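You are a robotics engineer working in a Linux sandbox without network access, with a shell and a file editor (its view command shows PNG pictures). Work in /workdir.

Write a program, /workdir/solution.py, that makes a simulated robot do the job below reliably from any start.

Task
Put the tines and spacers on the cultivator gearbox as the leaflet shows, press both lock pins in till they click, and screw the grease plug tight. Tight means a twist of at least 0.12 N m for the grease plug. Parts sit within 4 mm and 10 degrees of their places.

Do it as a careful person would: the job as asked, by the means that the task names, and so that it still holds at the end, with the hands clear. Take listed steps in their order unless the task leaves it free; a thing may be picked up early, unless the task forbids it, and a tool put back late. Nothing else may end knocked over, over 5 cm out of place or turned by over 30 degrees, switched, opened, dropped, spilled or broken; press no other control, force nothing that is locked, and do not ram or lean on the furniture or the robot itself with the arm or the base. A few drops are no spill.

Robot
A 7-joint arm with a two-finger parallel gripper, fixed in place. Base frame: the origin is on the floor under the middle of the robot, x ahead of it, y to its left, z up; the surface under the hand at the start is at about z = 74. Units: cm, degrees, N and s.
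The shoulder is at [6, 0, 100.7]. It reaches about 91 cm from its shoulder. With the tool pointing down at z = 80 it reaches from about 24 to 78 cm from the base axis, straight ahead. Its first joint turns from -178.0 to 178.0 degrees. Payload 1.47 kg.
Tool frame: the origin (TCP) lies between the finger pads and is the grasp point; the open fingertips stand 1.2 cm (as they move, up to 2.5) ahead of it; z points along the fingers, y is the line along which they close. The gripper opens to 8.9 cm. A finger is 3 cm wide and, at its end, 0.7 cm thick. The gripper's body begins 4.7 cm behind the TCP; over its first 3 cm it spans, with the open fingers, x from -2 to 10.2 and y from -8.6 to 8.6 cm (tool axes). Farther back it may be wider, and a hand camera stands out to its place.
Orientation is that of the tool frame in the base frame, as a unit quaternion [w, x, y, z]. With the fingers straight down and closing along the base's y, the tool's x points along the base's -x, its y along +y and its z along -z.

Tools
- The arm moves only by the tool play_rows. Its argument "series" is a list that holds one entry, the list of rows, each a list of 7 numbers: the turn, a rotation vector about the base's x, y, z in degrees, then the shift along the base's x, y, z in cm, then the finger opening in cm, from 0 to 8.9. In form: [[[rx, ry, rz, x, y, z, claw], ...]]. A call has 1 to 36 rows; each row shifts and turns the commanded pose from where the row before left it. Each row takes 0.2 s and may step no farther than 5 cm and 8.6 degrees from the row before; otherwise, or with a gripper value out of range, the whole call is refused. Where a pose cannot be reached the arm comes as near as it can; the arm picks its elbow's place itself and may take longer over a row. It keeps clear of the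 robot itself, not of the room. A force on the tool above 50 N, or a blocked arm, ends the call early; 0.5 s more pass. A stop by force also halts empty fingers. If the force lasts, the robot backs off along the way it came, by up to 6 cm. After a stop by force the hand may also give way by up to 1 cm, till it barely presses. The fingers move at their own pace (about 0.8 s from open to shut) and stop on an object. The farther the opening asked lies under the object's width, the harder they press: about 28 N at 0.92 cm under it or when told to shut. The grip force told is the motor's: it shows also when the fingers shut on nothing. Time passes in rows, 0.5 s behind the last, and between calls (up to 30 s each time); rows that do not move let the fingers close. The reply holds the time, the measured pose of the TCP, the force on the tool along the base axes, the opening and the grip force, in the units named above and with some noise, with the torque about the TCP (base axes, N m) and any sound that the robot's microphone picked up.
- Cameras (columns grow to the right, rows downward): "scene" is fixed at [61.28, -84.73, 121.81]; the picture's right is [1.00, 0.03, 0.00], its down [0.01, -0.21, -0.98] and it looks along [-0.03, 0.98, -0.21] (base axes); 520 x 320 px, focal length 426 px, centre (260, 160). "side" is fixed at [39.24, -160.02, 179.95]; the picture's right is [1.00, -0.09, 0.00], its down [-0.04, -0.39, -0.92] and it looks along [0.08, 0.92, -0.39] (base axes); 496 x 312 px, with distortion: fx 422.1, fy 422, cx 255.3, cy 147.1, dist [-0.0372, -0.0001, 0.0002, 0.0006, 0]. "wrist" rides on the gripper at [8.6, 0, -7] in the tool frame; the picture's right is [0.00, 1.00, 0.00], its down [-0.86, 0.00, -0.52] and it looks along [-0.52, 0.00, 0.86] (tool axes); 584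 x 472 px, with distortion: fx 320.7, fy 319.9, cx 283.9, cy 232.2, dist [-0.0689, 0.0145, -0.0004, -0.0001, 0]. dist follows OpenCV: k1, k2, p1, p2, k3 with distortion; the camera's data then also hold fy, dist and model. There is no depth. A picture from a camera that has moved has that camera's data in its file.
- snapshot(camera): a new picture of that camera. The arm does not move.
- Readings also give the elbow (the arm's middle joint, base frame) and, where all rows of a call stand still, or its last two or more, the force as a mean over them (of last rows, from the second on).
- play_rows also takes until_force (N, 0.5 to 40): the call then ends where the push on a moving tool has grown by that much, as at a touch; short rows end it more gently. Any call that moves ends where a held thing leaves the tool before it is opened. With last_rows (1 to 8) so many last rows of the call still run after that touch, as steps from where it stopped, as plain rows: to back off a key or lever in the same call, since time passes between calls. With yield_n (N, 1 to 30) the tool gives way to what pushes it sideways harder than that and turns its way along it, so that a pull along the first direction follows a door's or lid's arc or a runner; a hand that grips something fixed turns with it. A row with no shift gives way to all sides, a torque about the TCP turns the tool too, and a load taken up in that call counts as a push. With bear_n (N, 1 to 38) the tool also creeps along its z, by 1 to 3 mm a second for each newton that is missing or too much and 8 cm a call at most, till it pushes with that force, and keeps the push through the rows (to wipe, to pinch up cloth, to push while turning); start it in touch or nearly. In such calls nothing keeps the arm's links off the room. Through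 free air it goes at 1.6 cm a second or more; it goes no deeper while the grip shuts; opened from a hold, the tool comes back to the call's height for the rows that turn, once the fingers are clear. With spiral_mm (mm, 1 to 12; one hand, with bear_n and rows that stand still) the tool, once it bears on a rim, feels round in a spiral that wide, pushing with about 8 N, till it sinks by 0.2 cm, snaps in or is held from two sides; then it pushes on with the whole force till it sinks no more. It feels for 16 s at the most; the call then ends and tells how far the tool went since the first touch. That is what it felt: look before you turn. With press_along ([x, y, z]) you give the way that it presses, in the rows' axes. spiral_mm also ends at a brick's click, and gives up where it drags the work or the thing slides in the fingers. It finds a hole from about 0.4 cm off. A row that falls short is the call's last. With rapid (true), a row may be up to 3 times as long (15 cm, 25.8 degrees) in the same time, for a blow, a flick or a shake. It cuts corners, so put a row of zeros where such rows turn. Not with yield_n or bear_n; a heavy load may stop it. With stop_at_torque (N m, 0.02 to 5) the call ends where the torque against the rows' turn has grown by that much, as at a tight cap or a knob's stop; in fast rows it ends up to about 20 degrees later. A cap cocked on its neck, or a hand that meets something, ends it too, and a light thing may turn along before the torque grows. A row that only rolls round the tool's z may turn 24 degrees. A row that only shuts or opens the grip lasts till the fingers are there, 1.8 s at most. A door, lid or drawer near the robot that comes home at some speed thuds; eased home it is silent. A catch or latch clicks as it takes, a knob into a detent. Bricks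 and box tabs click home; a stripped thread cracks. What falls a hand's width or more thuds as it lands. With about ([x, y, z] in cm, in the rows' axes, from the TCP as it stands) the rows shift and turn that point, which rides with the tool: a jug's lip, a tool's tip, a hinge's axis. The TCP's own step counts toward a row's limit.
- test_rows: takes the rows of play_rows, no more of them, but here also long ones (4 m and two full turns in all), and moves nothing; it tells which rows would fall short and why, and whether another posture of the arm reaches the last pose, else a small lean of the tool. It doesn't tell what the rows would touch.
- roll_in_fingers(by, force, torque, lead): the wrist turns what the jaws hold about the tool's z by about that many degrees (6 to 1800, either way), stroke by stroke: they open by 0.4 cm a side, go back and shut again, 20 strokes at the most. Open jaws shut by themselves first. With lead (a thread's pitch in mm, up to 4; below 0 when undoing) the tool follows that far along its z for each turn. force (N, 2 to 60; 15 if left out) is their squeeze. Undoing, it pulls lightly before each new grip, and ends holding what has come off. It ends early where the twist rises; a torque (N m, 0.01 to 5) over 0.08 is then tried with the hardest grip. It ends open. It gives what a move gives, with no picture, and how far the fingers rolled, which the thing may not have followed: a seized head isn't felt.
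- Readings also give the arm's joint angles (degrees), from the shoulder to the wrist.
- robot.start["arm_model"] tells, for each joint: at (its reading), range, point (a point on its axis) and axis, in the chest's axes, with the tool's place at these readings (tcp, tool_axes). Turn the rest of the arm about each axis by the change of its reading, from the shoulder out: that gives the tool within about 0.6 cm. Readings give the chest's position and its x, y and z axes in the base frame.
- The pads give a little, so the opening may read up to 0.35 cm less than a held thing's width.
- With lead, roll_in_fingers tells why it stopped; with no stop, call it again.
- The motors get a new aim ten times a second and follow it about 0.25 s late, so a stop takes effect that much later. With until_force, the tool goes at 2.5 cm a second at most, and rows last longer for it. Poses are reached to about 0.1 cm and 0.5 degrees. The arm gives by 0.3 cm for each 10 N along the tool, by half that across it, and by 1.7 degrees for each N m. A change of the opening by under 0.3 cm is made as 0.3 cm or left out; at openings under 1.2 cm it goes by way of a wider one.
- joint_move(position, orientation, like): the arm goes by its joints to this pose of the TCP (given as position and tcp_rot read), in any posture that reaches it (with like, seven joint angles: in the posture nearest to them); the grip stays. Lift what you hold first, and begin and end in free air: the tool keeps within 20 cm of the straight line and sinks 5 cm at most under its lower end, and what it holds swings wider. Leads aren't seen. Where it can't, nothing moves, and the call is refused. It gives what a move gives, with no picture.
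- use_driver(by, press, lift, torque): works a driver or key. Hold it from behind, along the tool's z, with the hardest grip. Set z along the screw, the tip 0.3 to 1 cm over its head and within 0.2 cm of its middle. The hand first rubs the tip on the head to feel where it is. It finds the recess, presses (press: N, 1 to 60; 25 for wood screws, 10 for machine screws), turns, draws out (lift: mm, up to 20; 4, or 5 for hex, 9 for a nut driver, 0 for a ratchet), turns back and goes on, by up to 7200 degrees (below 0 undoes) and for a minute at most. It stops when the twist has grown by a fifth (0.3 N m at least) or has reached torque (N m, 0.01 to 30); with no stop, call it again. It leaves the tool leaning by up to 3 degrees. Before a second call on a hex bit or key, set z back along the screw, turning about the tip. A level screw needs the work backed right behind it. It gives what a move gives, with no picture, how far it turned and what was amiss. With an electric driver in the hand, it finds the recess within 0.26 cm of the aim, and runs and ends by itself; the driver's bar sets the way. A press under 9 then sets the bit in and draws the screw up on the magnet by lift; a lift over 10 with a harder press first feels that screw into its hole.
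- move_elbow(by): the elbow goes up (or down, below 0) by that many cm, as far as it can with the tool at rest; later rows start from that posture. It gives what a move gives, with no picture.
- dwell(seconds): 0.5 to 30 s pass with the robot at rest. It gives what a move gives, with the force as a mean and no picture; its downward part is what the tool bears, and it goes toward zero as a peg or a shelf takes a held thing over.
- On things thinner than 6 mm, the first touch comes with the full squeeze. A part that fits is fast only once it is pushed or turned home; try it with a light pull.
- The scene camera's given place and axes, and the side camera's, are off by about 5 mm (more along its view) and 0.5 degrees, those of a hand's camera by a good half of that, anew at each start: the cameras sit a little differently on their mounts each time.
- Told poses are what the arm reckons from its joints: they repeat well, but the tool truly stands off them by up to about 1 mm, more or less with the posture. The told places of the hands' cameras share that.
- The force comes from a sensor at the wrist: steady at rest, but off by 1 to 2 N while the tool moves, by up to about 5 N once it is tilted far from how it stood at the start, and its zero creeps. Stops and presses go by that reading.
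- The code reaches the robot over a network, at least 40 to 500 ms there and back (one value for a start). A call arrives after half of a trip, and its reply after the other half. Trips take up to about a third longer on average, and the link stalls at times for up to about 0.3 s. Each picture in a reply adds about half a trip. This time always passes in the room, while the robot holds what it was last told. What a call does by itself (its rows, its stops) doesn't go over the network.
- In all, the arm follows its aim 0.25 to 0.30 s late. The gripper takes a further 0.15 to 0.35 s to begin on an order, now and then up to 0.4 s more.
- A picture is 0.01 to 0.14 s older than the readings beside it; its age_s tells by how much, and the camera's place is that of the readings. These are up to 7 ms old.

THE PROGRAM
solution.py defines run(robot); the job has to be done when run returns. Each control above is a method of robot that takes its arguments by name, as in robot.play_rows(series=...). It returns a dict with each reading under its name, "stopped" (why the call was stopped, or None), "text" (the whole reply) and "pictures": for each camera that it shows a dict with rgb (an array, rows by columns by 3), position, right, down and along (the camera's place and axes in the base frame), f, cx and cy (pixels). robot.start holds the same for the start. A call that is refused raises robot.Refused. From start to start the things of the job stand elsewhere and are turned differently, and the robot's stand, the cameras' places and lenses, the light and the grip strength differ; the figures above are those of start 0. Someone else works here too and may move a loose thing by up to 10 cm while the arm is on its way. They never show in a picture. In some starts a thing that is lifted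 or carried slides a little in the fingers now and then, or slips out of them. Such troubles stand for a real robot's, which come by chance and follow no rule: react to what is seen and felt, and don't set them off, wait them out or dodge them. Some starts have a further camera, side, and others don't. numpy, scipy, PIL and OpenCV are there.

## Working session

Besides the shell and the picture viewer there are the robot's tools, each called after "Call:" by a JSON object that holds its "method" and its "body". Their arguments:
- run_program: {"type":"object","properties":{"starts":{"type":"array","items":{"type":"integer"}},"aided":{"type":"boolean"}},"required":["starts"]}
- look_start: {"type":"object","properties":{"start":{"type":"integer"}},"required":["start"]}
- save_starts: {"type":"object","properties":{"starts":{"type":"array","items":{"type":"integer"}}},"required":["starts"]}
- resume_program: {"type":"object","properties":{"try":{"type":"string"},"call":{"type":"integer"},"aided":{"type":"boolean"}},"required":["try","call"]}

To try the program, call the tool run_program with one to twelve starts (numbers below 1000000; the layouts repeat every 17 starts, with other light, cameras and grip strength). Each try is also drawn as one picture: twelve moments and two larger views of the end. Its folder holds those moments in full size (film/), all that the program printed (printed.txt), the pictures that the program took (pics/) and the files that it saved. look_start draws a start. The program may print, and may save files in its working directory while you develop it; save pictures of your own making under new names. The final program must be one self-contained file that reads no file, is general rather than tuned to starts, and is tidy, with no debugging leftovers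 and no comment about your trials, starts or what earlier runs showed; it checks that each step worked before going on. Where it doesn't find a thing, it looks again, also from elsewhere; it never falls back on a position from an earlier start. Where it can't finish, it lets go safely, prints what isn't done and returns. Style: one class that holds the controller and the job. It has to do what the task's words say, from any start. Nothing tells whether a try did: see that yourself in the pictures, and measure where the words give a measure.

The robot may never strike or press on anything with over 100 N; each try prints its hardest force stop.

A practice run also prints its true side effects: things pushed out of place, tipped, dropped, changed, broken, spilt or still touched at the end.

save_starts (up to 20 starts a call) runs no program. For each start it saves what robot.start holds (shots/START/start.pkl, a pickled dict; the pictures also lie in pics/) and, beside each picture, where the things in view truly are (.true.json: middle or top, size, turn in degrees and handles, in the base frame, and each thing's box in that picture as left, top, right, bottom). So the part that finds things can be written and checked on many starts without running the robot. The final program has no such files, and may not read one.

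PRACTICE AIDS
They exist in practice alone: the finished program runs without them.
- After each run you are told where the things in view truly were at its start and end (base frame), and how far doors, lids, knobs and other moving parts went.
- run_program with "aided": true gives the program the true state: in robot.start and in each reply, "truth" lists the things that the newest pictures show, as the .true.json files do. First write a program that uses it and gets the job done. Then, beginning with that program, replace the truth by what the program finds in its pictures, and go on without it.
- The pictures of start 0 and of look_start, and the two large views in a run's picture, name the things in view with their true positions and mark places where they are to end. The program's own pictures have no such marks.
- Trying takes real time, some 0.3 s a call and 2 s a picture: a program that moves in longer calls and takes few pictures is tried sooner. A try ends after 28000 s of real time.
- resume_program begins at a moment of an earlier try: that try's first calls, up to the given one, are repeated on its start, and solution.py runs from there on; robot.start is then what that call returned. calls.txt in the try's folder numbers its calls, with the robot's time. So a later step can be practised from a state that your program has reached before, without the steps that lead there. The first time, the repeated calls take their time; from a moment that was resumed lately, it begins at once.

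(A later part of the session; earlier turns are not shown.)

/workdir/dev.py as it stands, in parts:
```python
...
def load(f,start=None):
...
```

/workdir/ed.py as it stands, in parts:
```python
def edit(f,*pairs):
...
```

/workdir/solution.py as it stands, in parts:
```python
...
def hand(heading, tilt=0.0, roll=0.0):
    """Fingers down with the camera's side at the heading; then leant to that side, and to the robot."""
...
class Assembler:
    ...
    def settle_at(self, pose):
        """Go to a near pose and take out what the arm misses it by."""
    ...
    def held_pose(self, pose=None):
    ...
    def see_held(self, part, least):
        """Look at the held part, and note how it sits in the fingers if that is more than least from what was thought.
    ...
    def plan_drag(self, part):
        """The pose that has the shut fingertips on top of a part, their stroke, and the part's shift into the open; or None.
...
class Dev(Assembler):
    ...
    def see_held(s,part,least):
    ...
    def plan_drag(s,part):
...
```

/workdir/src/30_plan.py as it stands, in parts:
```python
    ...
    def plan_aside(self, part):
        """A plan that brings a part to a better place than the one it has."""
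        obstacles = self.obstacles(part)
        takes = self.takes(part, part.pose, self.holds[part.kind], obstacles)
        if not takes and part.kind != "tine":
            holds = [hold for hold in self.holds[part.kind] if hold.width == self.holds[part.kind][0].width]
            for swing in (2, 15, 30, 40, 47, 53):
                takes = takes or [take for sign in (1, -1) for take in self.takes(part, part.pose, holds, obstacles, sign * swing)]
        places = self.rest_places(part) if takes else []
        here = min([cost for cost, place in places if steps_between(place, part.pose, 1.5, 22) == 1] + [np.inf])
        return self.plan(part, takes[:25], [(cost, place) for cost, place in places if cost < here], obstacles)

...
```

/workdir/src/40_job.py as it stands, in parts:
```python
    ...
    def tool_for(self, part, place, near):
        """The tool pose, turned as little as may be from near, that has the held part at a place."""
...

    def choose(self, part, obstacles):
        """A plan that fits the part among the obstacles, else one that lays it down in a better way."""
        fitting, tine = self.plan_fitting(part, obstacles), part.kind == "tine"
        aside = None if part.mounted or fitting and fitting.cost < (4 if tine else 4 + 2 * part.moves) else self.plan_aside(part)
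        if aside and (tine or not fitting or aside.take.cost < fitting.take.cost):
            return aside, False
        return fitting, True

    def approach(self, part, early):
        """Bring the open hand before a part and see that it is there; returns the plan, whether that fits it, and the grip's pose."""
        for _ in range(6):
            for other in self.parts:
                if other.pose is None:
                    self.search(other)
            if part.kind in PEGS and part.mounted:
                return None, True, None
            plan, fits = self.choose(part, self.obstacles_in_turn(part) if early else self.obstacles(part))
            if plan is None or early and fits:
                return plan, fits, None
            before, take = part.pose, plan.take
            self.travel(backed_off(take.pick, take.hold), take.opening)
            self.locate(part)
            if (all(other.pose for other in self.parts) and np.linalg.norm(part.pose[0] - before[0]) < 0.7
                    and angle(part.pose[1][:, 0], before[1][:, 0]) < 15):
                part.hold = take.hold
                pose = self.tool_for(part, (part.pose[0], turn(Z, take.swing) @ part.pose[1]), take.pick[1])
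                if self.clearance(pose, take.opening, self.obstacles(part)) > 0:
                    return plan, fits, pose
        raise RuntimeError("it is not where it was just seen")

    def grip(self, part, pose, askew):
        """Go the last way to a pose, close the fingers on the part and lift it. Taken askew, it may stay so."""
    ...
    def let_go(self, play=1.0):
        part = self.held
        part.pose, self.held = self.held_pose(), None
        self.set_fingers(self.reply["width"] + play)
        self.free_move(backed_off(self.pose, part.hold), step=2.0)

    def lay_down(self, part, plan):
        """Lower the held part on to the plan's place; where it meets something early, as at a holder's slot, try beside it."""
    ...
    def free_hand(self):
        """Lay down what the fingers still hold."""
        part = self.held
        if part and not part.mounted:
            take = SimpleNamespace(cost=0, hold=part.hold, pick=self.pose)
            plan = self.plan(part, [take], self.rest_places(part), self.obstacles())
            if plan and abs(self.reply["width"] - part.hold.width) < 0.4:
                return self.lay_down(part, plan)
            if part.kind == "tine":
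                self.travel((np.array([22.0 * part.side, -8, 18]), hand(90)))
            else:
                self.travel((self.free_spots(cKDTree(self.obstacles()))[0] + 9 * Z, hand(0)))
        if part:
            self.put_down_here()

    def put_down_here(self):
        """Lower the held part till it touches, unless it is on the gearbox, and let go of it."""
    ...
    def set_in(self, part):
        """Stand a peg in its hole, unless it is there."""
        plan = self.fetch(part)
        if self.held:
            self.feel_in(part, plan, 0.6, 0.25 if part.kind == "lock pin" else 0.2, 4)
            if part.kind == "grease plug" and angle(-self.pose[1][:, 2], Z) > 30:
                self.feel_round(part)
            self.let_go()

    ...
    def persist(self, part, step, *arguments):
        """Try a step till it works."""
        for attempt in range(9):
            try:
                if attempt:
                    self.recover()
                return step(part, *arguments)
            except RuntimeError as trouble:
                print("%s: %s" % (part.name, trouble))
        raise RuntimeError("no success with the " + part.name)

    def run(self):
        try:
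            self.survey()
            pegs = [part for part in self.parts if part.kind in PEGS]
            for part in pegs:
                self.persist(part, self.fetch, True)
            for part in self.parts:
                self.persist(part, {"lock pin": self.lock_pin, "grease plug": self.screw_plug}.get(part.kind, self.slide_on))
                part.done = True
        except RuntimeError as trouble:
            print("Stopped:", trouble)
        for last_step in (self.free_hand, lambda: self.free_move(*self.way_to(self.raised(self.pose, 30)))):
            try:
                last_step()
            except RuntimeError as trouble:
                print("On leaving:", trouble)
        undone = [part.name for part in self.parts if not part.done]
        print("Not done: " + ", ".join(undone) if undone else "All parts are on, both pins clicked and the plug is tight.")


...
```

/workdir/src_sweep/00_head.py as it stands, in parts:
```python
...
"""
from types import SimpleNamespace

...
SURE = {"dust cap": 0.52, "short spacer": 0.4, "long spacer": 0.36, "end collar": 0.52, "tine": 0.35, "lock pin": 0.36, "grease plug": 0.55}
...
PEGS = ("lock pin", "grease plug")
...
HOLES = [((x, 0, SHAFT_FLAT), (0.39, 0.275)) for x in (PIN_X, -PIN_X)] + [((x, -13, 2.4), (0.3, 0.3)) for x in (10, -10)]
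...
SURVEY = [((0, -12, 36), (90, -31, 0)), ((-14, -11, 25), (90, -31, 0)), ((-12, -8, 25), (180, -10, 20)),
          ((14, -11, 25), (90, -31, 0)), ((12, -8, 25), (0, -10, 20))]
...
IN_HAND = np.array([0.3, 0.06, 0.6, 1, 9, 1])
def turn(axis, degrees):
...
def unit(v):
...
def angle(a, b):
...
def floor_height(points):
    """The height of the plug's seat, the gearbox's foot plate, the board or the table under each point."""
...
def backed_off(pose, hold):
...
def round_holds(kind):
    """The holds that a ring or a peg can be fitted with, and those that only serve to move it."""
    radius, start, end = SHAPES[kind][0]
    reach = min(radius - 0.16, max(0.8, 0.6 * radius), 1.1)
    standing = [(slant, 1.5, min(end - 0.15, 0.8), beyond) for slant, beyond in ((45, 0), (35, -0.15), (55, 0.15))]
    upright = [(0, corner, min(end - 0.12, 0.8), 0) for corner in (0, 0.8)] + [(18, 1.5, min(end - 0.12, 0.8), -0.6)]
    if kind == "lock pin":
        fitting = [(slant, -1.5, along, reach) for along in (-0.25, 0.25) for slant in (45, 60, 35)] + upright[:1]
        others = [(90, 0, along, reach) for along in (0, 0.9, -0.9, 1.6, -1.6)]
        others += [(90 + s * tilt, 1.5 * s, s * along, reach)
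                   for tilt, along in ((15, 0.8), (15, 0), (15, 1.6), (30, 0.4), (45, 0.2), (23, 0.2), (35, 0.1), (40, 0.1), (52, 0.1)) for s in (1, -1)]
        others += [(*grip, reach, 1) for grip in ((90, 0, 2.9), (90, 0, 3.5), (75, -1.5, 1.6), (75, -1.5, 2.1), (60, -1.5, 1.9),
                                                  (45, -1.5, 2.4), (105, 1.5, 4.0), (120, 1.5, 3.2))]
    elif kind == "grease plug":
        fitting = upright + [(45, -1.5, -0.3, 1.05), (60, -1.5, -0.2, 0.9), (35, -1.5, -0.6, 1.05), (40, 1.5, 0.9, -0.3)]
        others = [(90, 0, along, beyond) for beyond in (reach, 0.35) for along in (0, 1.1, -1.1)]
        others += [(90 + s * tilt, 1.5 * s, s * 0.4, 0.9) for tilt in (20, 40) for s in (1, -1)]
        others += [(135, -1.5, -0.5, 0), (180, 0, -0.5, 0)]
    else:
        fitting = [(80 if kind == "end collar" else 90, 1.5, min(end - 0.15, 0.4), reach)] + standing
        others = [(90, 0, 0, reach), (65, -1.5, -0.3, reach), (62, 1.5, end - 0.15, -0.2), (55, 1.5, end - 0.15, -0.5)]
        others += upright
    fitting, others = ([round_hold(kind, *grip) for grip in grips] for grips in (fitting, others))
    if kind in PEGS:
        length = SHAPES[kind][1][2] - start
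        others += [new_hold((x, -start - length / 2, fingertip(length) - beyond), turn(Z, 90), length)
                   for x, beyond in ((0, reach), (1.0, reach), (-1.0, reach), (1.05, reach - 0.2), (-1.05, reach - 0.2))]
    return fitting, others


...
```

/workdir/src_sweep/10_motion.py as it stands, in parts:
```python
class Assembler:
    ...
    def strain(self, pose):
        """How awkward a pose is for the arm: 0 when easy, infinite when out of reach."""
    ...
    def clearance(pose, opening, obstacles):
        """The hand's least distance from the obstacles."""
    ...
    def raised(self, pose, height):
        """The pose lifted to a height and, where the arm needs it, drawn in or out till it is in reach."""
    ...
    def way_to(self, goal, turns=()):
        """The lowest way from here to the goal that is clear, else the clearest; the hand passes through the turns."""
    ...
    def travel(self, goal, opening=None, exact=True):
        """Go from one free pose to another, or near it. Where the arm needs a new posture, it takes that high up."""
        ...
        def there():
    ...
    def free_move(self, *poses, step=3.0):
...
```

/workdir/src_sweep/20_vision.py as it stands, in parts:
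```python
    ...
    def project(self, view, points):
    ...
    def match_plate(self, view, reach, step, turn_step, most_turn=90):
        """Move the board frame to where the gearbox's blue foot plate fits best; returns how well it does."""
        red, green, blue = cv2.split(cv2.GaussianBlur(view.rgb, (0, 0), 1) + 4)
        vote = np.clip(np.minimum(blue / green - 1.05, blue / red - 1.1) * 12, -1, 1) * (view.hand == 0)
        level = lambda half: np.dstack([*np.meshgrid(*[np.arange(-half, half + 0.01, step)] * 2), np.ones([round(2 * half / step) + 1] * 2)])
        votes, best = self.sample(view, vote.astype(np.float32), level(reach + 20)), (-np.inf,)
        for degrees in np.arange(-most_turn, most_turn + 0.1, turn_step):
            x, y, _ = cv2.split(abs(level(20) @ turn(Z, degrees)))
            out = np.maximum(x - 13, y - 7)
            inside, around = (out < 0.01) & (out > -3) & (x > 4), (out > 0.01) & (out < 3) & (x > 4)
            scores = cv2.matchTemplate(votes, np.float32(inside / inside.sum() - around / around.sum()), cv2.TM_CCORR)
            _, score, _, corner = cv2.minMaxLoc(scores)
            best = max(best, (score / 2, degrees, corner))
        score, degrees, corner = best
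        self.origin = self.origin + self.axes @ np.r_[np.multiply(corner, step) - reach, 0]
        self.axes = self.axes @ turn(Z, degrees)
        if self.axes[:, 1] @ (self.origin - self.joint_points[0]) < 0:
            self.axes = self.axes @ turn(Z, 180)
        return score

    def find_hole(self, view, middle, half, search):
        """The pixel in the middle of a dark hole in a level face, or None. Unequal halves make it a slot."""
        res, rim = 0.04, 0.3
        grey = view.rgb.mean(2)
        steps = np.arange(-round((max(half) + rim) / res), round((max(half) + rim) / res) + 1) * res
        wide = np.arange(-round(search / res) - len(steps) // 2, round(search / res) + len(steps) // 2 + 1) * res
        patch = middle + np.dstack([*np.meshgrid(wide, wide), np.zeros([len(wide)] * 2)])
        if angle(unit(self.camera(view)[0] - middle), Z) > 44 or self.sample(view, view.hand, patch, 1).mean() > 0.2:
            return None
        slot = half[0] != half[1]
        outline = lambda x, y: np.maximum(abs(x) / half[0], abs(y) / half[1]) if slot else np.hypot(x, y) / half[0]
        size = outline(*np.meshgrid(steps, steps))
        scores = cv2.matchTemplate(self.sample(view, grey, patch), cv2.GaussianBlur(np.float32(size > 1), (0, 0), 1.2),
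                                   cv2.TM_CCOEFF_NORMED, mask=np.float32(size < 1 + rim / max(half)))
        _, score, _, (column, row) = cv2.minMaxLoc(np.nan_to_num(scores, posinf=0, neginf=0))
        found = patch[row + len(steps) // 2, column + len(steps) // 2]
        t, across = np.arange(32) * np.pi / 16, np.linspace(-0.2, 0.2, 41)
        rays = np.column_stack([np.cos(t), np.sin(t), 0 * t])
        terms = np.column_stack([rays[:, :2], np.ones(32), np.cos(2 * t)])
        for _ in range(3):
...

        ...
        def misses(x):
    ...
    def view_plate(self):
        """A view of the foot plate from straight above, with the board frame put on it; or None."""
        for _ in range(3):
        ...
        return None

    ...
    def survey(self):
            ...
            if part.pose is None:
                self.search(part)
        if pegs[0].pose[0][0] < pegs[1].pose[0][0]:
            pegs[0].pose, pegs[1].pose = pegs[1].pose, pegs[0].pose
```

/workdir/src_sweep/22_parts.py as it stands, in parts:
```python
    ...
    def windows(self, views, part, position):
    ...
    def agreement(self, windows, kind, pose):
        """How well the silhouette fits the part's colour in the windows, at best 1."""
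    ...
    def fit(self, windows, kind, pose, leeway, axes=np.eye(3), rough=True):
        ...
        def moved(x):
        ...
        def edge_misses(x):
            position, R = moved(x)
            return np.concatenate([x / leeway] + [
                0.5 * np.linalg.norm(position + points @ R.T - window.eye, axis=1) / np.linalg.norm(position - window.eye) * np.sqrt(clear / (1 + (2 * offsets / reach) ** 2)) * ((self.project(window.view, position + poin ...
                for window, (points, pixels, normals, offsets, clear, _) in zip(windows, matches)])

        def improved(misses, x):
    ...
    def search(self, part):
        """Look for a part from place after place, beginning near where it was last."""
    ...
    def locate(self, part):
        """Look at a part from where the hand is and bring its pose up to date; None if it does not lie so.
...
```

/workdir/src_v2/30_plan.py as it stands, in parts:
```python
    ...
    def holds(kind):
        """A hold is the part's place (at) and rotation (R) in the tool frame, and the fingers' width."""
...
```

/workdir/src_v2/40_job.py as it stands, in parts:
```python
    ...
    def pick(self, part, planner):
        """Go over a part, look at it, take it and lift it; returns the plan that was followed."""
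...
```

View /workdir/v/a.png

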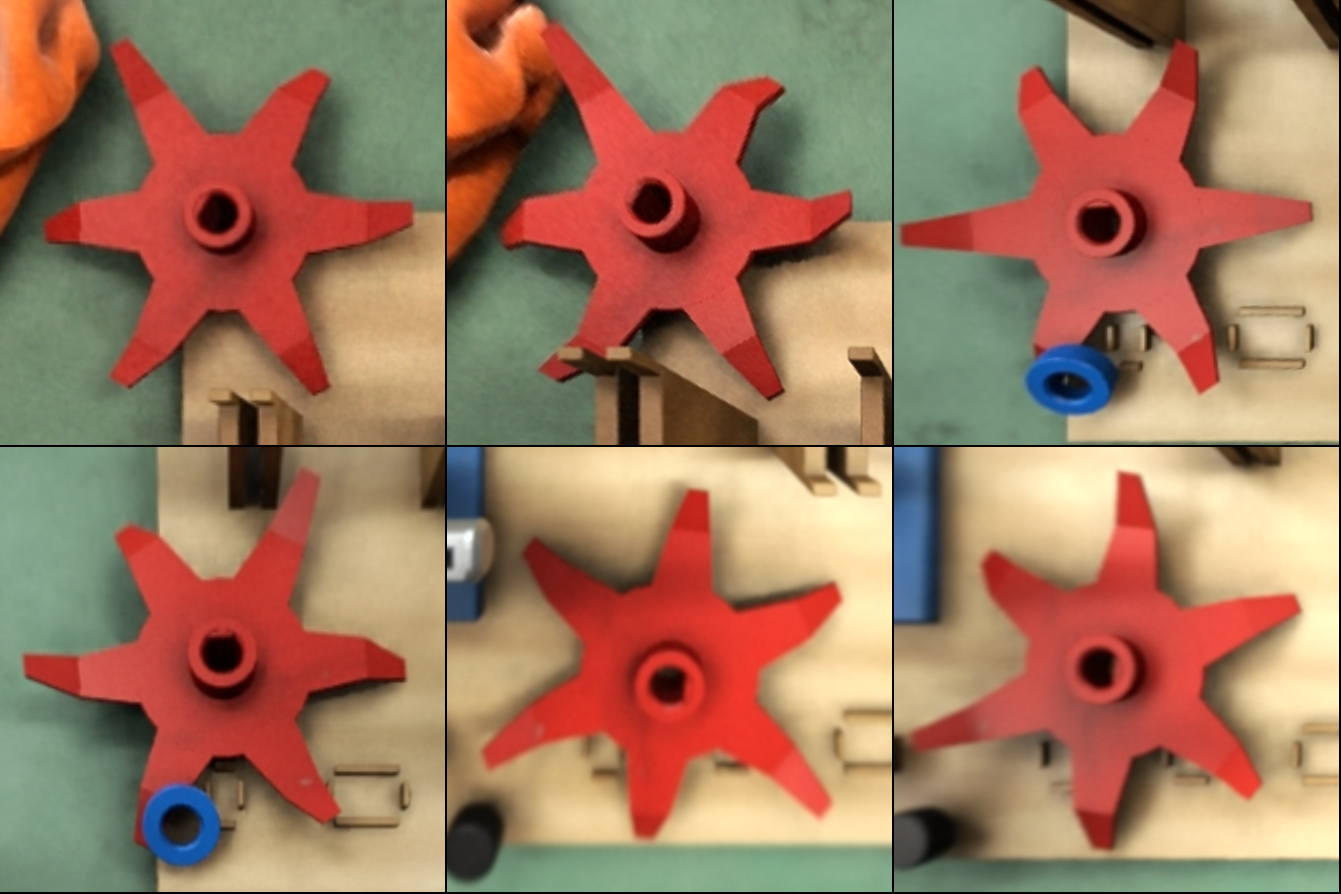

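```bash
cd /workdir && cp -r src src_v7 && awk 'length>130 {print FILENAME":"FNR": "$0}' src/[0-9]*.py
```

```text
src/00_head.py:36: SURE = {"dust cap": 0.52, "short spacer": 0.4, "long spacer": 0.36, "end collar": 0.52, "tine": 0.35, "lock pin": 0.36, "grease plug": 0.55}
src/00_head.py:69: SEARCH = SURVEY + [((side * x, y, 25), (90, tilt, 0)) for x, y, tilt in ((32, -14, -31), (13, 3, -31), (30, -2, -40)) for side in (1, -1)]
src/00_head.py:168:         t, x = np.arctan2(eye[2], eye[1]) + side * np.arccos(radius / np.hypot(*eye[1:])), np.arange(start + 0.15, end - 0.1, 0.25)
src/00_head.py:271:                    for tilt, along in ((15, 0.8), (15, 0), (15, 1.6), (30, 0.4), (45, 0.2), (23, 0.2), (35, 0.1), (40, 0.1), (52, 0.1)) for s in (1, -1)]
src/00_head.py:340:     link = [(x, y, z) for x in (-1.6, 1.6) for y, z in ((half + 0.3, tip - 4), (half + 1.9, tip - 4), (half + 3, tip - 5.8), (6, -7), (1, -7))]
src/00_head.py:358:         vote = np.minimum(grey, np.clip((blue - red - 0.14) / 0.08, -np.clip((light + 1.2) / 0.5, 0, 1), np.clip((light + 1.7) / 0.7, 0.1, 1)))
src/00_head.py:360:         vote = np.maximum(np.minimum((red - np.interp(light, [-2.6, -1.8], [0.2, 0.5])) / 0.2, (blue + 0.4) / 0.1), np.minimum(-(light + 2.6) / 0.5, 0))
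src/00_head.py:364:         vote = np.minimum((-blue - (0.33 if colour == "brass" else np.interp(light, [-2, -1.3], [0.35, 0.7]))) / 0.15, (0.7 - red) / 0.1)
src/10_motion.py:178:                     room = min(room, tree.query(points, distance_upper_bound=2)[0].min(), (points[:, 2] - floor_height(points)).min())
src/10_motion.py:188:         asides = [np.zeros(3)] + [turn(Z, heading) @ (far, 0, 1) for far in (3, 7, 11) for heading in range(0, 360, 45) if not in_slot]
src/10_motion.py:214:             way = [ends[0], a] + [(a[0] + (b[0] - a[0]) * n / (len(turns) + 1), R) for n, R in enumerate(turns, 1)] + [b, ends[1], goal]
src/20_vision.py:11:         view = SimpleNamespace(rgb=cv2.undistort(picture["rgb"].astype(np.float32), K, np.array(picture.get("dist", np.zeros(5)))),
src/20_vision.py:13:                                axes=Rotation.from_matrix(np.column_stack([picture[k] for k in ("right", "down", "along")])).as_matrix())
src/20_vision.py:46:         level = lambda half: np.dstack([*np.meshgrid(*[np.arange(-half, half + 0.01, step)] * 2), np.ones([round(2 * half / step) + 1] * 2)])
src/20_vision.py:102:             seen = [(view, np.array(hole), self.find_hole(view, np.array(hole), half, search)) for view in views for hole, half in HOLES
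src/20_vision.py:162:                 shifted = max(np.linalg.norm(self.origin - before[0] + x * (self.axes - before[1])[:, 0]) for x in (-20, 20)) > 0.25
src/22_parts.py:78:         return np.dstack([cv2.resize(layer, (window.size,) * 2, interpolation=cv2.INTER_AREA) for layer in layers]) / np.float32(255)
src/22_parts.py:92:         """For points on the part's edges: the point, the nearest sharp edge's pixel and normal, how far that is, and how clear."""
src/22_parts.py:129:                 0.5 * np.linalg.norm(position + points @ R.T - window.eye, axis=1) / np.linalg.norm(position - window.eye) * np.sqrt(clear / (1 + (2 * offsets / reach) ** 2)) * ((self.project(window.view, position + points @ R.T) - pixels) * normals).sum(1)
src/22_parts.py:133:             steps = np.diag(np.repeat((0.15, 1.0) if kind == "tine" else (0.06, 3.0), 3))[leeway > (0.02, 0.02, 0.02, 0.5, 0.5, 0.5)]
src/22_parts.py:217:         for distance, tilt, heading in ((d + far, t, h) for d in (19, 25, 31) for t in (0, -20, 15) for h in (90, 0, 180, 45, 135, -45, -135, -90)):
src/22_parts.py:221:             if (len(views) < 2 and all(angle(sight, other) > 35 for other in sights) and self.clearance(pose, 8.9, obstacles) > 1.5
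src/22_parts.py:273:                 if score > SURE[part.kind] - 0.02 * len(views) and all(np.linalg.norm(pose[0] - other) > 1.5 for other in examined):
src/22_parts.py:283:                 if any(self.agreement([window], part.kind, part.pose) < -0.6 for window in self.windows(views, part, part.pose[0])):
src/22_parts.py:317:             starts += [(pose, 2.5 * IN_HAND, True) for pose in sorted(slid, key=lambda pose: -self.agreement(windows, kind, pose))[:6]]
src/30_plan.py:26:                 best = min(best, (cost + max(self.strain(other) for other in (pose, near[2], near[5])), pose), key=lambda option: option[0])
src/30_plan.py:78:                 takes = takes or [take for sign in (1, -1) for take in self.takes(part, part.pose, holds, obstacles, sign * swing)]
src/30_plan.py:110:         for shift in sorted(shifts, key=lambda shift: not self.takes(part, (middle + shift, turned), self.holds[part.kind], obstacles)):
src/30_plan.py:115:                 starts.append((angle(-R[:, 2], Z) / 30 - min(length, 2.9), (top - lowest.mean(0) - 0.25 * length * unit(shift), R)))
src/30_plan.py:165:         """A tine in a free holder, or leaning against an empty inner holder's front; the farther its flat is from the top, the dearer."""
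src/40_job.py:23:         """Bring the open hand before a part and see that it is there; returns the plan, whether that fits it, and the grip's pose."""
src/40_job.py:170:             if other.kind in PEGS and other is not part and not other.mounted and np.linalg.norm(other.pose[0] - part.pose[0]) < 7:
src/40_job.py:175:                     if other.pose and np.linalg.norm(other.pose[0] - plan.take.pick[0] - plan.take.pick[1] @ plan.take.hold.at) < 0.7:
```

```bash
cd /workdir && cat > e11.py <<'EOF'
from ed import *
edit('00_head.py',
('''"end collar": 0.52, "tine": 0.35, "lock pin": 0.36, "grease plug": 0.55}''','''"end collar": 0.52, "tine": 0.35,
        "lock pin": 0.36, "grease plug": 0.55}'''),
('''SEARCH = SURVEY + [((side * x, y, 25), (90, tilt, 0)) for x, y, tilt''','''SEARCH = SURVEY + [((side * x, y, 25), (90, tilt, 0))
                   for x, y, tilt'''),
('''        t, x = np.arctan2(eye[2], eye[1]) + side * np.arccos(radius / np.hypot(*eye[1:])), np.arange(start + 0.15, end - 0.1, 0.25)
''','''        t = np.arctan2(eye[2], eye[1]) + side * np.arccos(radius / np.hypot(*eye[1:]))
        x = np.arange(start + 0.15, end - 0.1, 0.25)
'''),
('''        others += [(90 + s * tilt, 1.5 * s, s * along, reach)
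                   for tilt, along in ((15, 0.8), (15, 0), (15, 1.6), (30, 0.4), (45, 0.2), (23, 0.2), (35, 0.1), (40, 0.1), (52, 0.1)) for s in (1, -1)]
''','''        tilted = ((15, 0.8), (15, 0), (15, 1.6), (30, 0.4), (45, 0.2), (23, 0.2), (35, 0.1), (40, 0.1), (52, 0.1))
        others += [(90 + s * tilt, 1.5 * s, s * along, reach) for tilt, along in tilted for s in (1, -1)]
'''),
('''    link = [(x, y, z) for x in (-1.6, 1.6) for y, z in''','''    link = [(x, y, z) for x in (-1.6, 1.6)
            for y, z in'''),
('''        vote = np.minimum(grey, np.clip((blue - red - 0.14) / 0.08, -np.clip((light + 1.2) / 0.5, 0, 1), np.clip((light + 1.7) / 0.7, 0.1, 1)))
''','''        least, most = -np.clip((light + 1.2) / 0.5, 0, 1), np.clip((light + 1.7) / 0.7, 0.1, 1)
        vote = np.minimum(grey, np.clip((blue - red - 0.14) / 0.08, least, most))
'''),
('''        vote = np.maximum(np.minimum((red - np.interp(light, [-2.6, -1.8], [0.2, 0.5])) / 0.2, (blue + 0.4) / 0.1), np.minimum(-(light + 2.6) / 0.5, 0))
''','''        vote = np.minimum((red - np.interp(light, [-2.6, -1.8], [0.2, 0.5])) / 0.2, (blue + 0.4) / 0.1)
        vote = np.maximum(vote, np.minimum(-(light + 2.6) / 0.5, 0))
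'''),
('''        vote = np.minimum((-blue - (0.33 if colour == "brass" else np.interp(light, [-2, -1.3], [0.35, 0.7]))) / 0.15, (0.7 - red) / 0.1)
''','''        least = 0.33 if colour == "brass" else np.interp(light, [-2, -1.3], [0.35, 0.7])
        vote = np.minimum((-blue - least) / 0.15, (0.7 - red) / 0.1)
'''))
edit('10_motion.py',
('''                    room = min(room, tree.query(points, distance_upper_bound=2)[0].min(), (points[:, 2] - floor_height(points)).min())
''','''                    gaps = tree.query(points, distance_upper_bound=2)[0]
                    room = min(room, gaps.min(), (points[:, 2] - floor_height(points)).min())
'''),
('''        asides = [np.zeros(3)] + [turn(Z, heading) @ (far, 0, 1) for far in (3, 7, 11) for heading in range(0, 360, 45) if not in_slot]
''','''        headings = [] if in_slot else range(0, 360, 45)
        asides = [np.zeros(3)] + [turn(Z, heading) @ (far, 0, 1) for far in (3, 7, 11) for heading in headings]
'''),
('''            way = [ends[0], a] + [(a[0] + (b[0] - a[0]) * n / (len(turns) + 1), R) for n, R in enumerate(turns, 1)] + [b, ends[1], goal]
''','''            turning = [(a[0] + (b[0] - a[0]) * n / (len(turns) + 1), R) for n, R in enumerate(turns, 1)]
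            way = [ends[0], a, *turning, b, ends[1], goal]
'''))
edit('20_vision.py',
('''        view = SimpleNamespace(rgb=cv2.undistort(picture["rgb"].astype(np.float32), K, np.array(picture.get("dist", np.zeros(5)))),
                               focal=K.diagonal()[:2], centre=K[:2, 2], position=np.array(picture["position"]),
                               axes=Rotation.from_matrix(np.column_stack([picture[k] for k in ("right", "down", "along")])).as_matrix())
''','''        rgb = cv2.undistort(picture["rgb"].astype(np.float32), K, np.array(picture.get("dist", np.zeros(5))))
        axes = Rotation.from_matrix(np.column_stack([picture[name] for name in ("right", "down", "along")])).as_matrix()
        view = SimpleNamespace(rgb=rgb, focal=K.diagonal()[:2], centre=K[:2, 2], position=np.array(picture["position"]), axes=axes)
'''),
('''        red, green, blue = cv2.split(cv2.GaussianBlur(view.rgb, (0, 0), 1) + 4)
''','''        def level(half):
            x, y = np.meshgrid(*[np.arange(-half, half + 0.01, step)] * 2)
            return np.dstack([x, y, np.ones_like(x)])

        red, green, blue = cv2.split(cv2.GaussianBlur(view.rgb, (0, 0), 1) + 4)
'''),
('''        level = lambda half: np.dstack([*np.meshgrid(*[np.arange(-half, half + 0.01, step)] * 2), np.ones([round(2 * half / step) + 1] * 2)])
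''',''),
('''        res, rim = 0.04, 0.3
        grey = view.rgb.mean(2)
''','''        def outline(x, y):
            return np.hypot(x, y) / half[0] if half[0] == half[1] else np.maximum(abs(x) / half[0], abs(y) / half[1])

        res, rim, grey = 0.04, 0.3, view.rgb.mean(2)
'''),
('''        slot = half[0] != half[1]
        outline = lambda x, y: np.maximum(abs(x) / half[0], abs(y) / half[1]) if slot else np.hypot(x, y) / half[0]
''',''),
('''half, search)) for view in views for hole, half in HOLES
''','''half, search))
                    for view in views for hole, half in HOLES
'''),
('''                shifted = max(np.linalg.norm(self.origin - before[0] + x * (self.axes - before[1])[:, 0]) for x in (-20, 20)) > 0.25
''','''                ends = [self.origin - before[0] + x * (self.axes - before[1])[:, 0] for x in (-20, 20)]
                shifted = np.linalg.norm(ends, axis=1).max() > 0.25
'''),
('''                self.search(part)
''','''                self.persist(part, self.search)
'''),
('''"""A view of the foot plate from straight above, with the board frame put on it; or None."""''','''"""A view of the foot plate from above, with the board frame put on the plate; or None."""'''))
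edit('22_parts.py',
('''        return np.dstack([cv2.resize(layer, (window.size,) * 2, interpolation=cv2.INTER_AREA) for layer in layers]) / np.float32(255)
''','''        layers = [cv2.resize(layer, (window.size,) * 2, interpolation=cv2.INTER_AREA) for layer in layers]
        return np.dstack(layers) / np.float32(255)
'''),
('''"""For points on the part's edges: the point, the nearest sharp edge's pixel and normal, how far that is, and how clear."""''',
 '''"""Points on the part's edges, and for each: the nearest sharp edge's pixel and normal, how far off
        and how clear that is, and whether the point is in sight."""'''),
('''            position, R = moved(x)
            return np.concatenate([x / leeway] + [
                0.5 * np.linalg.norm(position + points @ R.T - window.eye, axis=1) / np.linalg.norm(position - window.eye) * np.sqrt(clear / (1 + (2 * offsets / reach) ** 2)) * ((self.project(window.view, position + points @ R.T) - pixels) * normals).sum(1)
                for window, (points, pixels, normals, offsets, clear, _) in zip(windows, matches)])
''','''            (position, R), misses = moved(x), [x / leeway]
            for window, (points, pixels, normals, offsets, clear, _) in zip(windows, matches):
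                placed = position + points @ R.T
                far = np.linalg.norm(placed - window.eye, axis=1) / np.linalg.norm(position - window.eye)
                weights = 0.5 * far * np.sqrt(clear / (1 + (2 * offsets / reach) ** 2))
                misses.append(weights * ((self.project(window.view, placed) - pixels) * normals).sum(1))
            return np.concatenate(misses)
'''),
('''            steps = np.diag(np.repeat((0.15, 1.0) if kind == "tine" else (0.06, 3.0), 3))[leeway > (0.02, 0.02, 0.02, 0.5, 0.5, 0.5)]
''','''            free = leeway > np.repeat((0.02, 0.5), 3)
            steps = np.diag(np.repeat((0.15, 1.0) if kind == "tine" else (0.06, 3.0), 3))[free]
'''),
('''        for distance, tilt, heading in ((d + far, t, h) for d in (19, 25, 31) for t in (0, -20, 15) for h in (90, 0, 180, 45, 135, -45, -135, -90)):
''','''        for distance, tilt, heading in product((19 + far, 25 + far, 31 + far), (0, -20, 15), (90, 0, 180, 45, 135, -45, -135, -90)):
'''),
('''            if (len(views) < 2 and all(angle(sight, other) > 35 for other in sights) and self.clearance(pose, 8.9, obstacles) > 1.5
                    and tree.query(place - np.arange(3, distance, 0.5)[:, None] * sight)[0].min() > 1 and self.strain(pose) < 2):
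''','''            if (len(views) < 2 and all(angle(sight, other) > 35 for other in sights)
                    and self.clearance(pose, 8.9, obstacles) > 1.5
                    and tree.query(place - np.arange(3, distance, 0.5)[:, None] * sight)[0].min() > 1 and self.strain(pose) < 2):
'''),
('''                if score > SURE[part.kind] - 0.02 * len(views) and all(np.linalg.norm(pose[0] - other) > 1.5 for other in examined):
''','''                likely = score > SURE[part.kind] - 0.02 * len(views)
                if likely and all(np.linalg.norm(pose[0] - other) > 1.5 for other in examined):
'''),
('''                if any(self.agreement([window], part.kind, part.pose) < -0.6 for window in self.windows(views, part, part.pose[0])):
''','''                windows = self.windows(views, part, part.pose[0])
                if any(self.agreement([window], part.kind, part.pose) < -0.6 for window in windows):
'''),
('''            starts += [(pose, 2.5 * IN_HAND, True) for pose in sorted(slid, key=lambda pose: -self.agreement(windows, kind, pose))[:6]]
''','''            slid.sort(key=lambda pose: -self.agreement(windows, kind, pose))
            starts += [(pose, 2.5 * IN_HAND, True) for pose in slid[:6]]
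'''))
edit('00_head.py',('from types import SimpleNamespace','from itertools import product\nfrom types import SimpleNamespace'))
edit('30_plan.py',
('''                best = min(best, (cost + max(self.strain(other) for other in (pose, near[2], near[5])), pose), key=lambda option: option[0])
''','''                cost += max(self.strain(other) for other in (pose, near[2], near[5]))
                best = (cost, pose) if cost < best[0] else best
'''),
('''            for swing in (2, 15, 30, 40, 47, 53):
                takes = takes or [take for sign in (1, -1) for take in self.takes(part, part.pose, holds, obstacles, sign * swing)]
''','''            for swings in ((swing, -swing) for swing in (2, 15, 30, 40, 47, 53)):
                takes = takes or [take for swing in swings for take in self.takes(part, part.pose, holds, obstacles, swing)]
'''),
('''        for shift in sorted(shifts, key=lambda shift: not self.takes(part, (middle + shift, turned), self.holds[part.kind], obstacles)):
''','''        shifts.sort(key=lambda shift: not self.takes(part, (middle + shift, turned), self.holds[part.kind], obstacles))
        for shift in shifts:
'''),
('''                starts.append((angle(-R[:, 2], Z) / 30 - min(length, 2.9), (top - lowest.mean(0) - 0.25 * length * unit(shift), R)))
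''','''                position = top - lowest.mean(0) - 0.25 * length * unit(shift)
                starts.append((angle(-R[:, 2], Z) / 30 - min(length, 2.9), (position, R)))
'''),
('''"""A tine in a free holder, or leaning against an empty inner holder's front; the farther its flat is from the top, the dearer."""''',
 '''"""A tine in a free holder, or leaning against the front of an empty inner one: (cost, pose).

        The farther its flat is from the top, the more a place costs."""'''))
edit('40_job.py',
('''"""Bring the open hand before a part and see that it is there; returns the plan, whether that fits it, and the grip's pose."""''',
 '''"""Bring the open hand before a part and see that it is there.

        Returns the plan, whether that fits the part or only lays it down anew, and the pose to grip it in."""'''),
('''            if other.kind in PEGS and other is not part and not other.mounted and np.linalg.norm(other.pose[0] - part.pose[0]) < 7:
                plan = self.plan_aside(other)
                if plan:
                    self.travel(backed_off(plan.take.pick, plan.take.hold), plan.take.opening)
                    self.locate(other)
                    if other.pose and np.linalg.norm(other.pose[0] - plan.take.pick[0] - plan.take.pick[1] @ plan.take.hold.at) < 0.7:
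                        other.hold = plan.take.hold
                        self.grip(other, self.tool_for(other, other.pose, plan.take.pick[1]), plan.take.swing)
                        self.lay_down(other, plan)
                    return True
''','''            before, loose = other.pose, other.kind in PEGS and other is not part and not other.mounted
            plan = loose and np.linalg.norm(before[0] - part.pose[0]) < 7 and self.plan_aside(other)
            if plan:
                take = plan.take
                self.travel(backed_off(take.pick, take.hold), take.opening)
                self.locate(other)
                if other.pose and np.linalg.norm(other.pose[0] - before[0]) < 0.7:
                    self.grip(other, self.grip_pose(other, take), take.swing)
                    self.lay_down(other, plan)
                return True
'''),
('''                part.hold = take.hold
                pose = self.tool_for(part, (part.pose[0], turn(Z, take.swing) @ part.pose[1]), take.pick[1])
''','''                pose = self.grip_pose(part, take)
'''),
('''    def choose(self, part, obstacles):''','''    def grip_pose(self, part, take):
        """Note the hold of a take, and give the tool's pose for it as the part was last seen."""
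        part.hold = take.hold
        return self.tool_for(part, (part.pose[0], turn(Z, take.swing) @ part.pose[1]), take.pick[1])

    def choose(self, part, obstacles):'''),
('''        if part:
            self.put_down_here()
''','''        self.put_down_here()
'''),
('''        part = self.held
        if not part.mounted:
            self.shift(-self.pose''','''        part = self.held
        if part is None:
            return
        if not part.mounted:
            self.shift(-self.pose'''),
('''                if self.held:
                    self.put_down_here()
''','''                self.put_down_here()
'''),
('''            except RuntimeError as trouble:
                print("%s: %s" % (part.name, trouble))''','''            except Exception as trouble:
                print("%s: %s" % (part.name, trouble))'''),
('''        except RuntimeError as trouble:
            print("Stopped:", trouble)
        for last_step in (self.free_hand, lambda: self.free_move(*self.way_to(self.raised(self.pose, 30)))):
            try:
                last_step()
            except RuntimeError as trouble:
                print("On leaving:", trouble)
''','''        except Exception as trouble:
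            print("Stopped:", trouble)
        self.leave()
'''),
('''    def run(self):
''','''    def leave(self):
        """Set down whatever is still in the fingers, and take the hand up and out of the work."""
        for step in (self.free_hand, self.put_down_here, lambda: self.free_move(*self.way_to(self.raised(self.pose, 30)))):
            try:
                step()
            except Exception as trouble:
                print("On leaving:", trouble)

    def run(self):
'''))
EOF
python e11.py && ./mk.sh && python -c "import ast;ast.parse(open('solution.py').read())" && awk 'length>132' solution.py | wc -l && wc -l solution.py && sed -n '/def tool_for/,$p' solution.py | sed -n '60,330p'
```

```text
0
1682 solution.py
            self.set_fingers(opening)
            self.give_up_grip(part, pose, "the fingers closed to %.2f cm, they do not have it" % width)
        self.held, part.examined = part, False
        if askew:
            self.free_move(backed_off(pose, part.hold), step=1.5)
        elif part.kind != "tine" or part.mounted:
            self.free_move((pose[0] + self.lift(part, part.pose), pose[1]), step=1.5)
        else:
            self.free_move(*self.way_out())
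            if self.see_held(part, 0) > 1.2:
                raise RuntimeError("it has slid in the fingers")

    def give_up_grip(self, part, pose, reason):
        self.move(backed_off(self.pose, part.hold), step=2.0)
        part.missed.append(pose)
        self.lose(part)
        raise RuntimeError(reason)

    def carry(self, part, place, near, least=0.4):
        """Bring the held part to a place in free air, by how it is seen to sit in the fingers."""
        self.travel(self.tool_for(part, place, near))
        if abs(self.reply["width"] - part.hold.width) > 0.4:
            raise RuntimeError("it has turned over in the fingers")
        self.see_held(part, least)
        self.settle_at(self.tool_for(part, place, near))

    def let_go(self, play=1.0):
        part = self.held
        part.pose, self.held = self.held_pose(), None
        self.set_fingers(self.reply["width"] + play)
        self.free_move(backed_off(self.pose, part.hold), step=2.0)

    def lay_down(self, part, plan):
        """Lower the held part on to the plan's place; where it meets something early, as at a holder's slot, try beside it."""
        lift = self.lift(part, plan.place)
        self.carry(part, (plan.place[0] + lift, plan.place[1]), plan.put[1])
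        for aside in (0, 0.25, -0.25, 0.5, -0.5, 0):
            position, R = self.tool_for(part, (plan.place[0] + aside * X, plan.place[1]), plan.put[1])
            if aside:
                self.move((position + (self.pose[0][2] - position[2] + 0.5) * Z, R), step=0.5)
            self.move((position, R), step=0.5, until_force=3)
            if self.pose[0][2] < position[2] + 1:
                break
        self.let_go()
        part.moves += 1
        part.pose = part.last = plan.place
        if part.kind == "tine":
            self.examine(part, plan.place)
        else:
            self.locate(part)

    def free_hand(self):
        """Lay down what the fingers still hold."""
        part = self.held
        if part and not part.mounted:
            take = SimpleNamespace(cost=0, hold=part.hold, pick=self.pose)
            plan = self.plan(part, [take], self.rest_places(part), self.obstacles())
            if plan and abs(self.reply["width"] - part.hold.width) < 0.4:
                return self.lay_down(part, plan)
            if part.kind == "tine":
                self.travel((np.array([22.0 * part.side, -8, 18]), hand(90)))
            else:
                self.travel((self.free_spots(cKDTree(self.obstacles()))[0] + 9 * Z, hand(0)))
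        self.put_down_here()

    def put_down_here(self):
        """Lower the held part till it touches, unless it is on the gearbox, and let go of it."""
        part = self.held
        if part is None:
            return
        if not part.mounted:
            self.shift(-self.pose[0][2] * Z, step=0.5, until_force=3)
        try:
            self.let_go(2.5 if self.holds_tine and not part.mounted else 1.0)
        finally:
            self.lose(part)

    def fetch(self, part, early=False):
        """Take a part in a hold that it can be fitted with, laying it down anew first where there is none.

        Early, it only sees to it that there will be such a hold when the part's turn has come."""
        for _ in range(6):
            plan, fits, pose = self.approach(part, early)
            if part.kind in PEGS and part.mounted or plan and early and fits:
                return plan
            if plan:
                self.grip(part, pose, plan.take.swing)
                if fits:
                    return plan
                self.lay_down(part, plan)
            elif not self.clear_round(part) and not self.drag(part):
                break
        if not early:
            raise RuntimeError("the fingers cannot get at it where it lies")
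        return None

    def drag(self, part):
        """Draw a part that the fingers cannot get round into the open, under their tips; False if there is no room for that."""
        plan = None if part.mounted else self.plan_drag(part)
        if plan is None:
            return False
        (position, R), stroke, shift = plan
        part.missed.append((position, R))
        self.travel((position - 4 * R[:, 2], R), 0.0)
        self.settle_at((position + 0.5 * Z, R))
        self.shift(-1.0 * Z, step=0.1, until_force=2.5)
        self.shift(stroke, step=0.2, bear_n=3, press_along=(0, 0, -1))
        part.pose = (part.pose[0] + shift, part.pose[1])
        self.lose(part)
        self.free_move((self.pose[0] + 0.5 * Z, R), (self.pose[0] - 4 * R[:, 2], R), step=0.5)
        return True

    def clear_round(self, part):
        """Move a loose neighbour that keeps the fingers from a part; False if there is none to move."""
        for other in self.parts:
            before, loose = other.pose, other.kind in PEGS and other is not part and not other.mounted
            plan = loose and np.linalg.norm(before[0] - part.pose[0]) < 7 and self.plan_aside(other)
            if plan:
                take = plan.take
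                self.travel(backed_off(take.pick, take.hold), take.opening)
                self.locate(other)
                if other.pose and np.linalg.norm(other.pose[0] - before[0]) < 0.7:
                    self.grip(other, self.grip_pose(other, take), take.swing)
                    self.lay_down(other, plan)
                return True
        return False

    # ---------------------------------------------------------------- the job

    def feel_round(self, part):
        self.rest(30, bear_n=8, spiral_mm=5, press_along=(self.axes @ part.way).tolist())

    def feel_in(self, part, plan, gap, depth, push):
        """From a gap before its mouth, put the held part that deep on the shaft or into its hole."""
        def gone():
            return (self.held_pose()[0] - part.mouth) @ part.way

        for least in (0.4, 0.1, 0.1):
            self.carry(part, (part.mouth - gap * part.way, plan.place[1]), plan.put[1], least)
            for attempt in range(3):
                if attempt == 2:
                    self.feel_round(part)
                if gone() < depth:
                    self.shift(part.way * (depth + 0.7 - gone()), step=0.2, until_force=push)
                if gone() > depth:
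                    part.mounted = True
                    return
            self.shift(-part.way * (gap + gone()), step=0.5)
        raise RuntimeError("it does not go in")

    def slide_on(self, part):
        plan = self.fetch(part)
        if not part.mounted:
            self.feel_in(part, plan, 0.9, 0.9, 6)
        for options in ({"until_force": 8}, {"until_force": 8}, {"until_force": 12, "yield_n": 2}):
            self.shift(part.way * ((part.seat - self.held_pose()[0]) @ part.way + 0.3), step=0.5, **options)
            short = (part.seat - self.held_pose()[0]) @ part.way
            if short < 0.15:
                break
        self.let_go()
        part.pose = (part.seat - max(short, 0) * part.way, plan.place[1])
        if short > 0.3:
            raise RuntimeError("it stopped %.1f cm short of its place" % short)

    def set_in(self, part):
        """Stand a peg in its hole, unless it is there."""
        plan = self.fetch(part)
        if self.held:
            self.feel_in(part, plan, 0.6, 0.25 if part.kind == "lock pin" else 0.2, 4)
            if part.kind == "grease plug" and angle(-self.pose[1][:, 2], Z) > 30:
                self.feel_round(part)
            self.let_go()

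    def lock_pin(self, part):
        """Stand a pin in its hole and press it home with the shut fingertips; a stretched arm leans the hand for that."""
        self.set_in(part)
        turns = [hand(90 - 90 * part.side, 0, lean) for lean in (0, 8, 16)]
        poses = [(part.seat + (0.7 * part.side, 0, 0.95 + 2.6) - fingertip(0) * R[:, 2], R) for R in turns]
        above = min(poses, key=lambda pose: self.strain(pose) + angle(-pose[1][:, 2], Z) / 12)
        self.travel(above, 0.0)
        for attempt in range(4):
            self.heard = ""
            self.settle_at(above)
            self.shift(-2.9 * Z, step=0.3, until_force=3)
            proud = self.pose[0][2] - above[0][2] + 2.6
            if proud < -0.2:
                self.shift(3 * Z, step=1.5)
                self.lose(part)
                raise RuntimeError("it is not in its hole any more")
            if attempt < 2:
                self.shift(-(proud + 1.4) * Z, step=0.1, until_force=36, yield_n=2)
            else:
                self.rest(20, bear_n=38, yield_n=2, press_along=(0, 0, -1))
            self.shift(3 * Z, step=1.5)
            if "snap" in self.heard or "click" in self.heard:
                part.pose = (part.seat, frame_along(-Z))
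                return
        raise RuntimeError("it does not click")

    def screw_plug(self, part):
        """Stand the plug in its hole, see that it is there, and turn it in till the twist has risen."""
        self.set_in(part)
        height = np.clip(part.pose[0][2], part.seat[2] - 0.5, part.seat[2])
        grip = (np.array([0, 0, height + fingertip(2.5) - 0.5]), hand(90))
        self.travel((grip[0] + 4 * Z, grip[1]), 4.5)
        if not part.examined:
            self.locate(part)
            if part.pose is None or np.hypot(*part.pose[0][:2]) > 0.35:
                self.lose(part)
                raise RuntimeError("it does not stand in its hole")
        self.settle_at(grip)
        for _ in range(4):
            stopped = self.call("roll_in_fingers", by=1440, force=15, torque=0.22, lead=1.5)
            if stopped:
                break
        part.pose = (np.array([0, 0, height + self.pose[0][2] - grip[0][2]]), frame_along(-Z))
        self.set_fingers(4.5)
        self.shift(5 * Z)
        if "rose to the torque" not in (stopped or ""):
            self.lose(part)
            raise RuntimeError("it did not get tight")

    def recover(self):
        """After a mishap, free the hand and see whether the board is where it was; after a knock, see to that first."""
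        if self.held and self.knocked and not self.held.mounted:
            self.see_held(self.held, 0.4)
            try:
                self.free_move(*self.way_out())
            except RuntimeError:
                self.put_down_here()
            self.check_board()
            self.free_hand()
        else:
            self.free_hand()
            self.check_board()

    def persist(self, part, step, *arguments):
        """Try a step till it works."""
        for attempt in range(9):
            try:
                if attempt:
                    self.recover()
                return step(part, *arguments)
            except Exception as trouble:
                print("%s: %s" % (part.name, trouble))
        raise RuntimeError("no success with the " + part.name)

    def leave(self):
        """Set down whatever is still in the fingers, and take the hand up and out of the work."""
        for step in (self.free_hand, self.put_down_here, lambda: self.free_move(*self.way_to(self.raised(self.pose, 30)))):
            try:
                step()
            except Exception as trouble:
                print("On leaving:", trouble)

    def run(self):
        try:
            self.survey()
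            pegs = [part for part in self.parts if part.kind in PEGS]
            for part in pegs:
                self.persist(part, self.fetch, True)
            for part in self.parts:
                self.persist(part, {"lock pin": self.lock_pin, "grease plug": self.screw_plug}.get(part.kind, self.slide_on))
                part.done = True
        except Exception as trouble:
            print("Stopped:", trouble)
        self.leave()
        undone = [part.name for part in self.parts if not part.done]
        print("Not done: " + ", ".join(undone) if undone else "All parts are on, both pins clicked and the plug is tight.")
```

```bash
cd /workdir && cat runs/0[23]*/log.txt | grep -oE "(heard .*|\][A-Za-z\[].*) c \[" | sed 's/ c \[$//; s/.*F\[[^]]*\]//; s/[0-9.]\+/N/g' | sort | uniq -c | sort -rn | head -20; cat runs/0[23]*/log.txt | grep -i "snap\|click" | grep -i "sank\|spiral\|felt" | cut -c1-220 | head
```

```text
     88 heard snap
      8 ]snap
      6 ]thud
      1 ]thud, thud
```

```bash
cd /workdir && python - <<'EOF'
from ed import *
edit('40_job.py',('''        self.set_in(part)
        turns = [hand(90 - 90''','''        if not part.mounted:
            self.heard = ""
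        self.set_in(part)
        turns = [hand(90 - 90'''),('''            self.heard = ""
            self.settle_at(above)''','''            self.settle_at(above)'''))
EOF
./mk.sh && export OMP_NUM_THREADS=1 && python - <<'EOF'
import ast,builtins,symtable,re
src=open('solution.py').read(); top=symtable.symtable(src,'s','exec'); G={s.get_name() for s in top.get_symbols() if s.is_assigned() or s.is_imported() or s.is_namespace()}
def walk(t):
    for s in t.get_symbols():
        if s.is_global() and s.is_referenced() and s.get_name() not in G and not hasattr(builtins,s.get_name()): print('undefined',t.get_name(),s.get_name())
    for c in t.get_children(): walk(c)
walk(top)
defs=re.findall(r'def (\w+)',src); 
for n in set(defs)|G:
    if len(re.findall(r'\b%s\b'%n,src))<2: print('unused',n)
attrs=set(re.findall(r'self\.(\w+)',src)); assigned=set(defs)|{t.attr for n in ast.walk(ast.parse(src)) if isinstance(n,ast.Attribute) and isinstance(n.ctx,ast.Store) for t in [n]}
print('no such attribute',attrs-assigned); print(re.findall(r'open\(|pickle|truth',src))
EOF
timeout 500 python t43.py; python - <<'EOF'
from t43 import *
a,v=load('runs/033_start64/070_survey.pkl'); p=a.parts[13]; print(a.plan_drag(p)[1:])
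a,v=load('runs/033_start67/041_held_left_tine.pkl'); a.look=lambda: v; print(a.see_held(a.held,0.4), a.held_pose()[0])
EOF
```

```text
unused __init__
no such attribute set()
[]
L 0 pegs (1.5)2.0 (2.1)3.5 0.2 | 0.4 0.4 1.9 2.4 0.6 5.2 1.7 1.7 0.7 4.7 1.8 2.6
L 1 pegs (4.6)2.3 (2.3)3.2 0.2 | 0.4 0.4 1.9 2.4 0.7 1.7 1.7 1.7 0.8 5.0 1.8 2.6
L 2 pegs (2.1)2.0 2.1 0.1 | 0.4 0.4 1.9 2.4 0.4 0.8 1.7 1.7 0.4 4.9 1.8 2.1
L 3 pegs (3.6)3.3 (2.8)2.0 0.3 | 0.4 0.4 1.9 2.4 0.4 0.4 1.7 1.3 0.6 0.4 1.8 1.8
L 4 pegs (5.2)3.3 (6.2)1.7 0.1 | 0.4 0.4 1.9 2.4 0.6 0.4 1.7 1.3 1.0 0.7 1.8 1.8
L 5 pegs (2.9)3.3 1.5 0.0 | 0.4 0.4 1.9 2.4 1.1 0.7 1.5 1.7 5.4 1.1 2.5 1.8
L 6 pegs (3.3)2.0 (1.4)3.0 0.2 | 0.4 0.4 1.9 2.4 0.7 0.4 1.7 1.3 1.3 0.7 1.8 1.8
L 7 pegs (3.8 sw53)3.5 (2.4)3.7 0.7 | 0.4 0.4 1.9 2.4 0.7 1.7 1.7 1.7 0.8 5.0 1.8 2.6
L 8 pegs (4.2)2.0 (4.8)1.8 0.6 | 0.5 0.4 2.0 2.4 0.4 0.7 1.7 1.3 0.4 4.3 1.8 2.5
L 9 pegs 4.0 (3.1)1.8 2.4 | 0.6 0.4 2.0 2.4 0.4 0.4 1.7 1.3 0.4 0.4 1.8 1.8
L10 pegs 3.9 (2.2)1.8 0.6 | 0.7 0.4 2.1 2.4 0.4 0.4 1.8 1.3 0.4 0.7 1.8 1.8
L11 pegs (3.3)2.2 (6.7)3.3 1.4 | 0.7 0.4 2.1 2.4 0.4 0.4 1.8 1.3 0.4 0.7 1.8 1.8
L12 pegs 3.6 (3.1)3.0 (2.3)4.1 | 0.4 0.4 1.9 2.4 1.1 0.7 1.5 1.7 5.4 1.1 2.5 1.8
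L13 pegs 2.8 6.4 1.4 | 0.4 0.4 1.9 2.4 0.5 5.2 1.7 1.7 0.7 4.7 1.8 2.6
L14 pegs 3.6 2.9 0.0 | 0.4 0.4 1.9 2.4 0.9 0.8 1.6 1.7 1.7 1.5 1.8 1.8
L15 pegs 2.3 (2.9)3.3 0.1 | 0.4 0.4 1.9 2.4 1.2 0.4 1.5 1.3 4.7 0.7 2.6 1.8
L16 pegs (1.6)3.0 2.4 0.2 | 0.4 0.4 1.9 2.4 0.4 0.9 1.7 1.7 0.4 4.9 1.8 2.1
(array([-4.33,  2.5 ,  0.  ]), array([-2.17,  1.25,  0.  ]))
2.3234490212358847 [-36.13   2.3    8.95]
```

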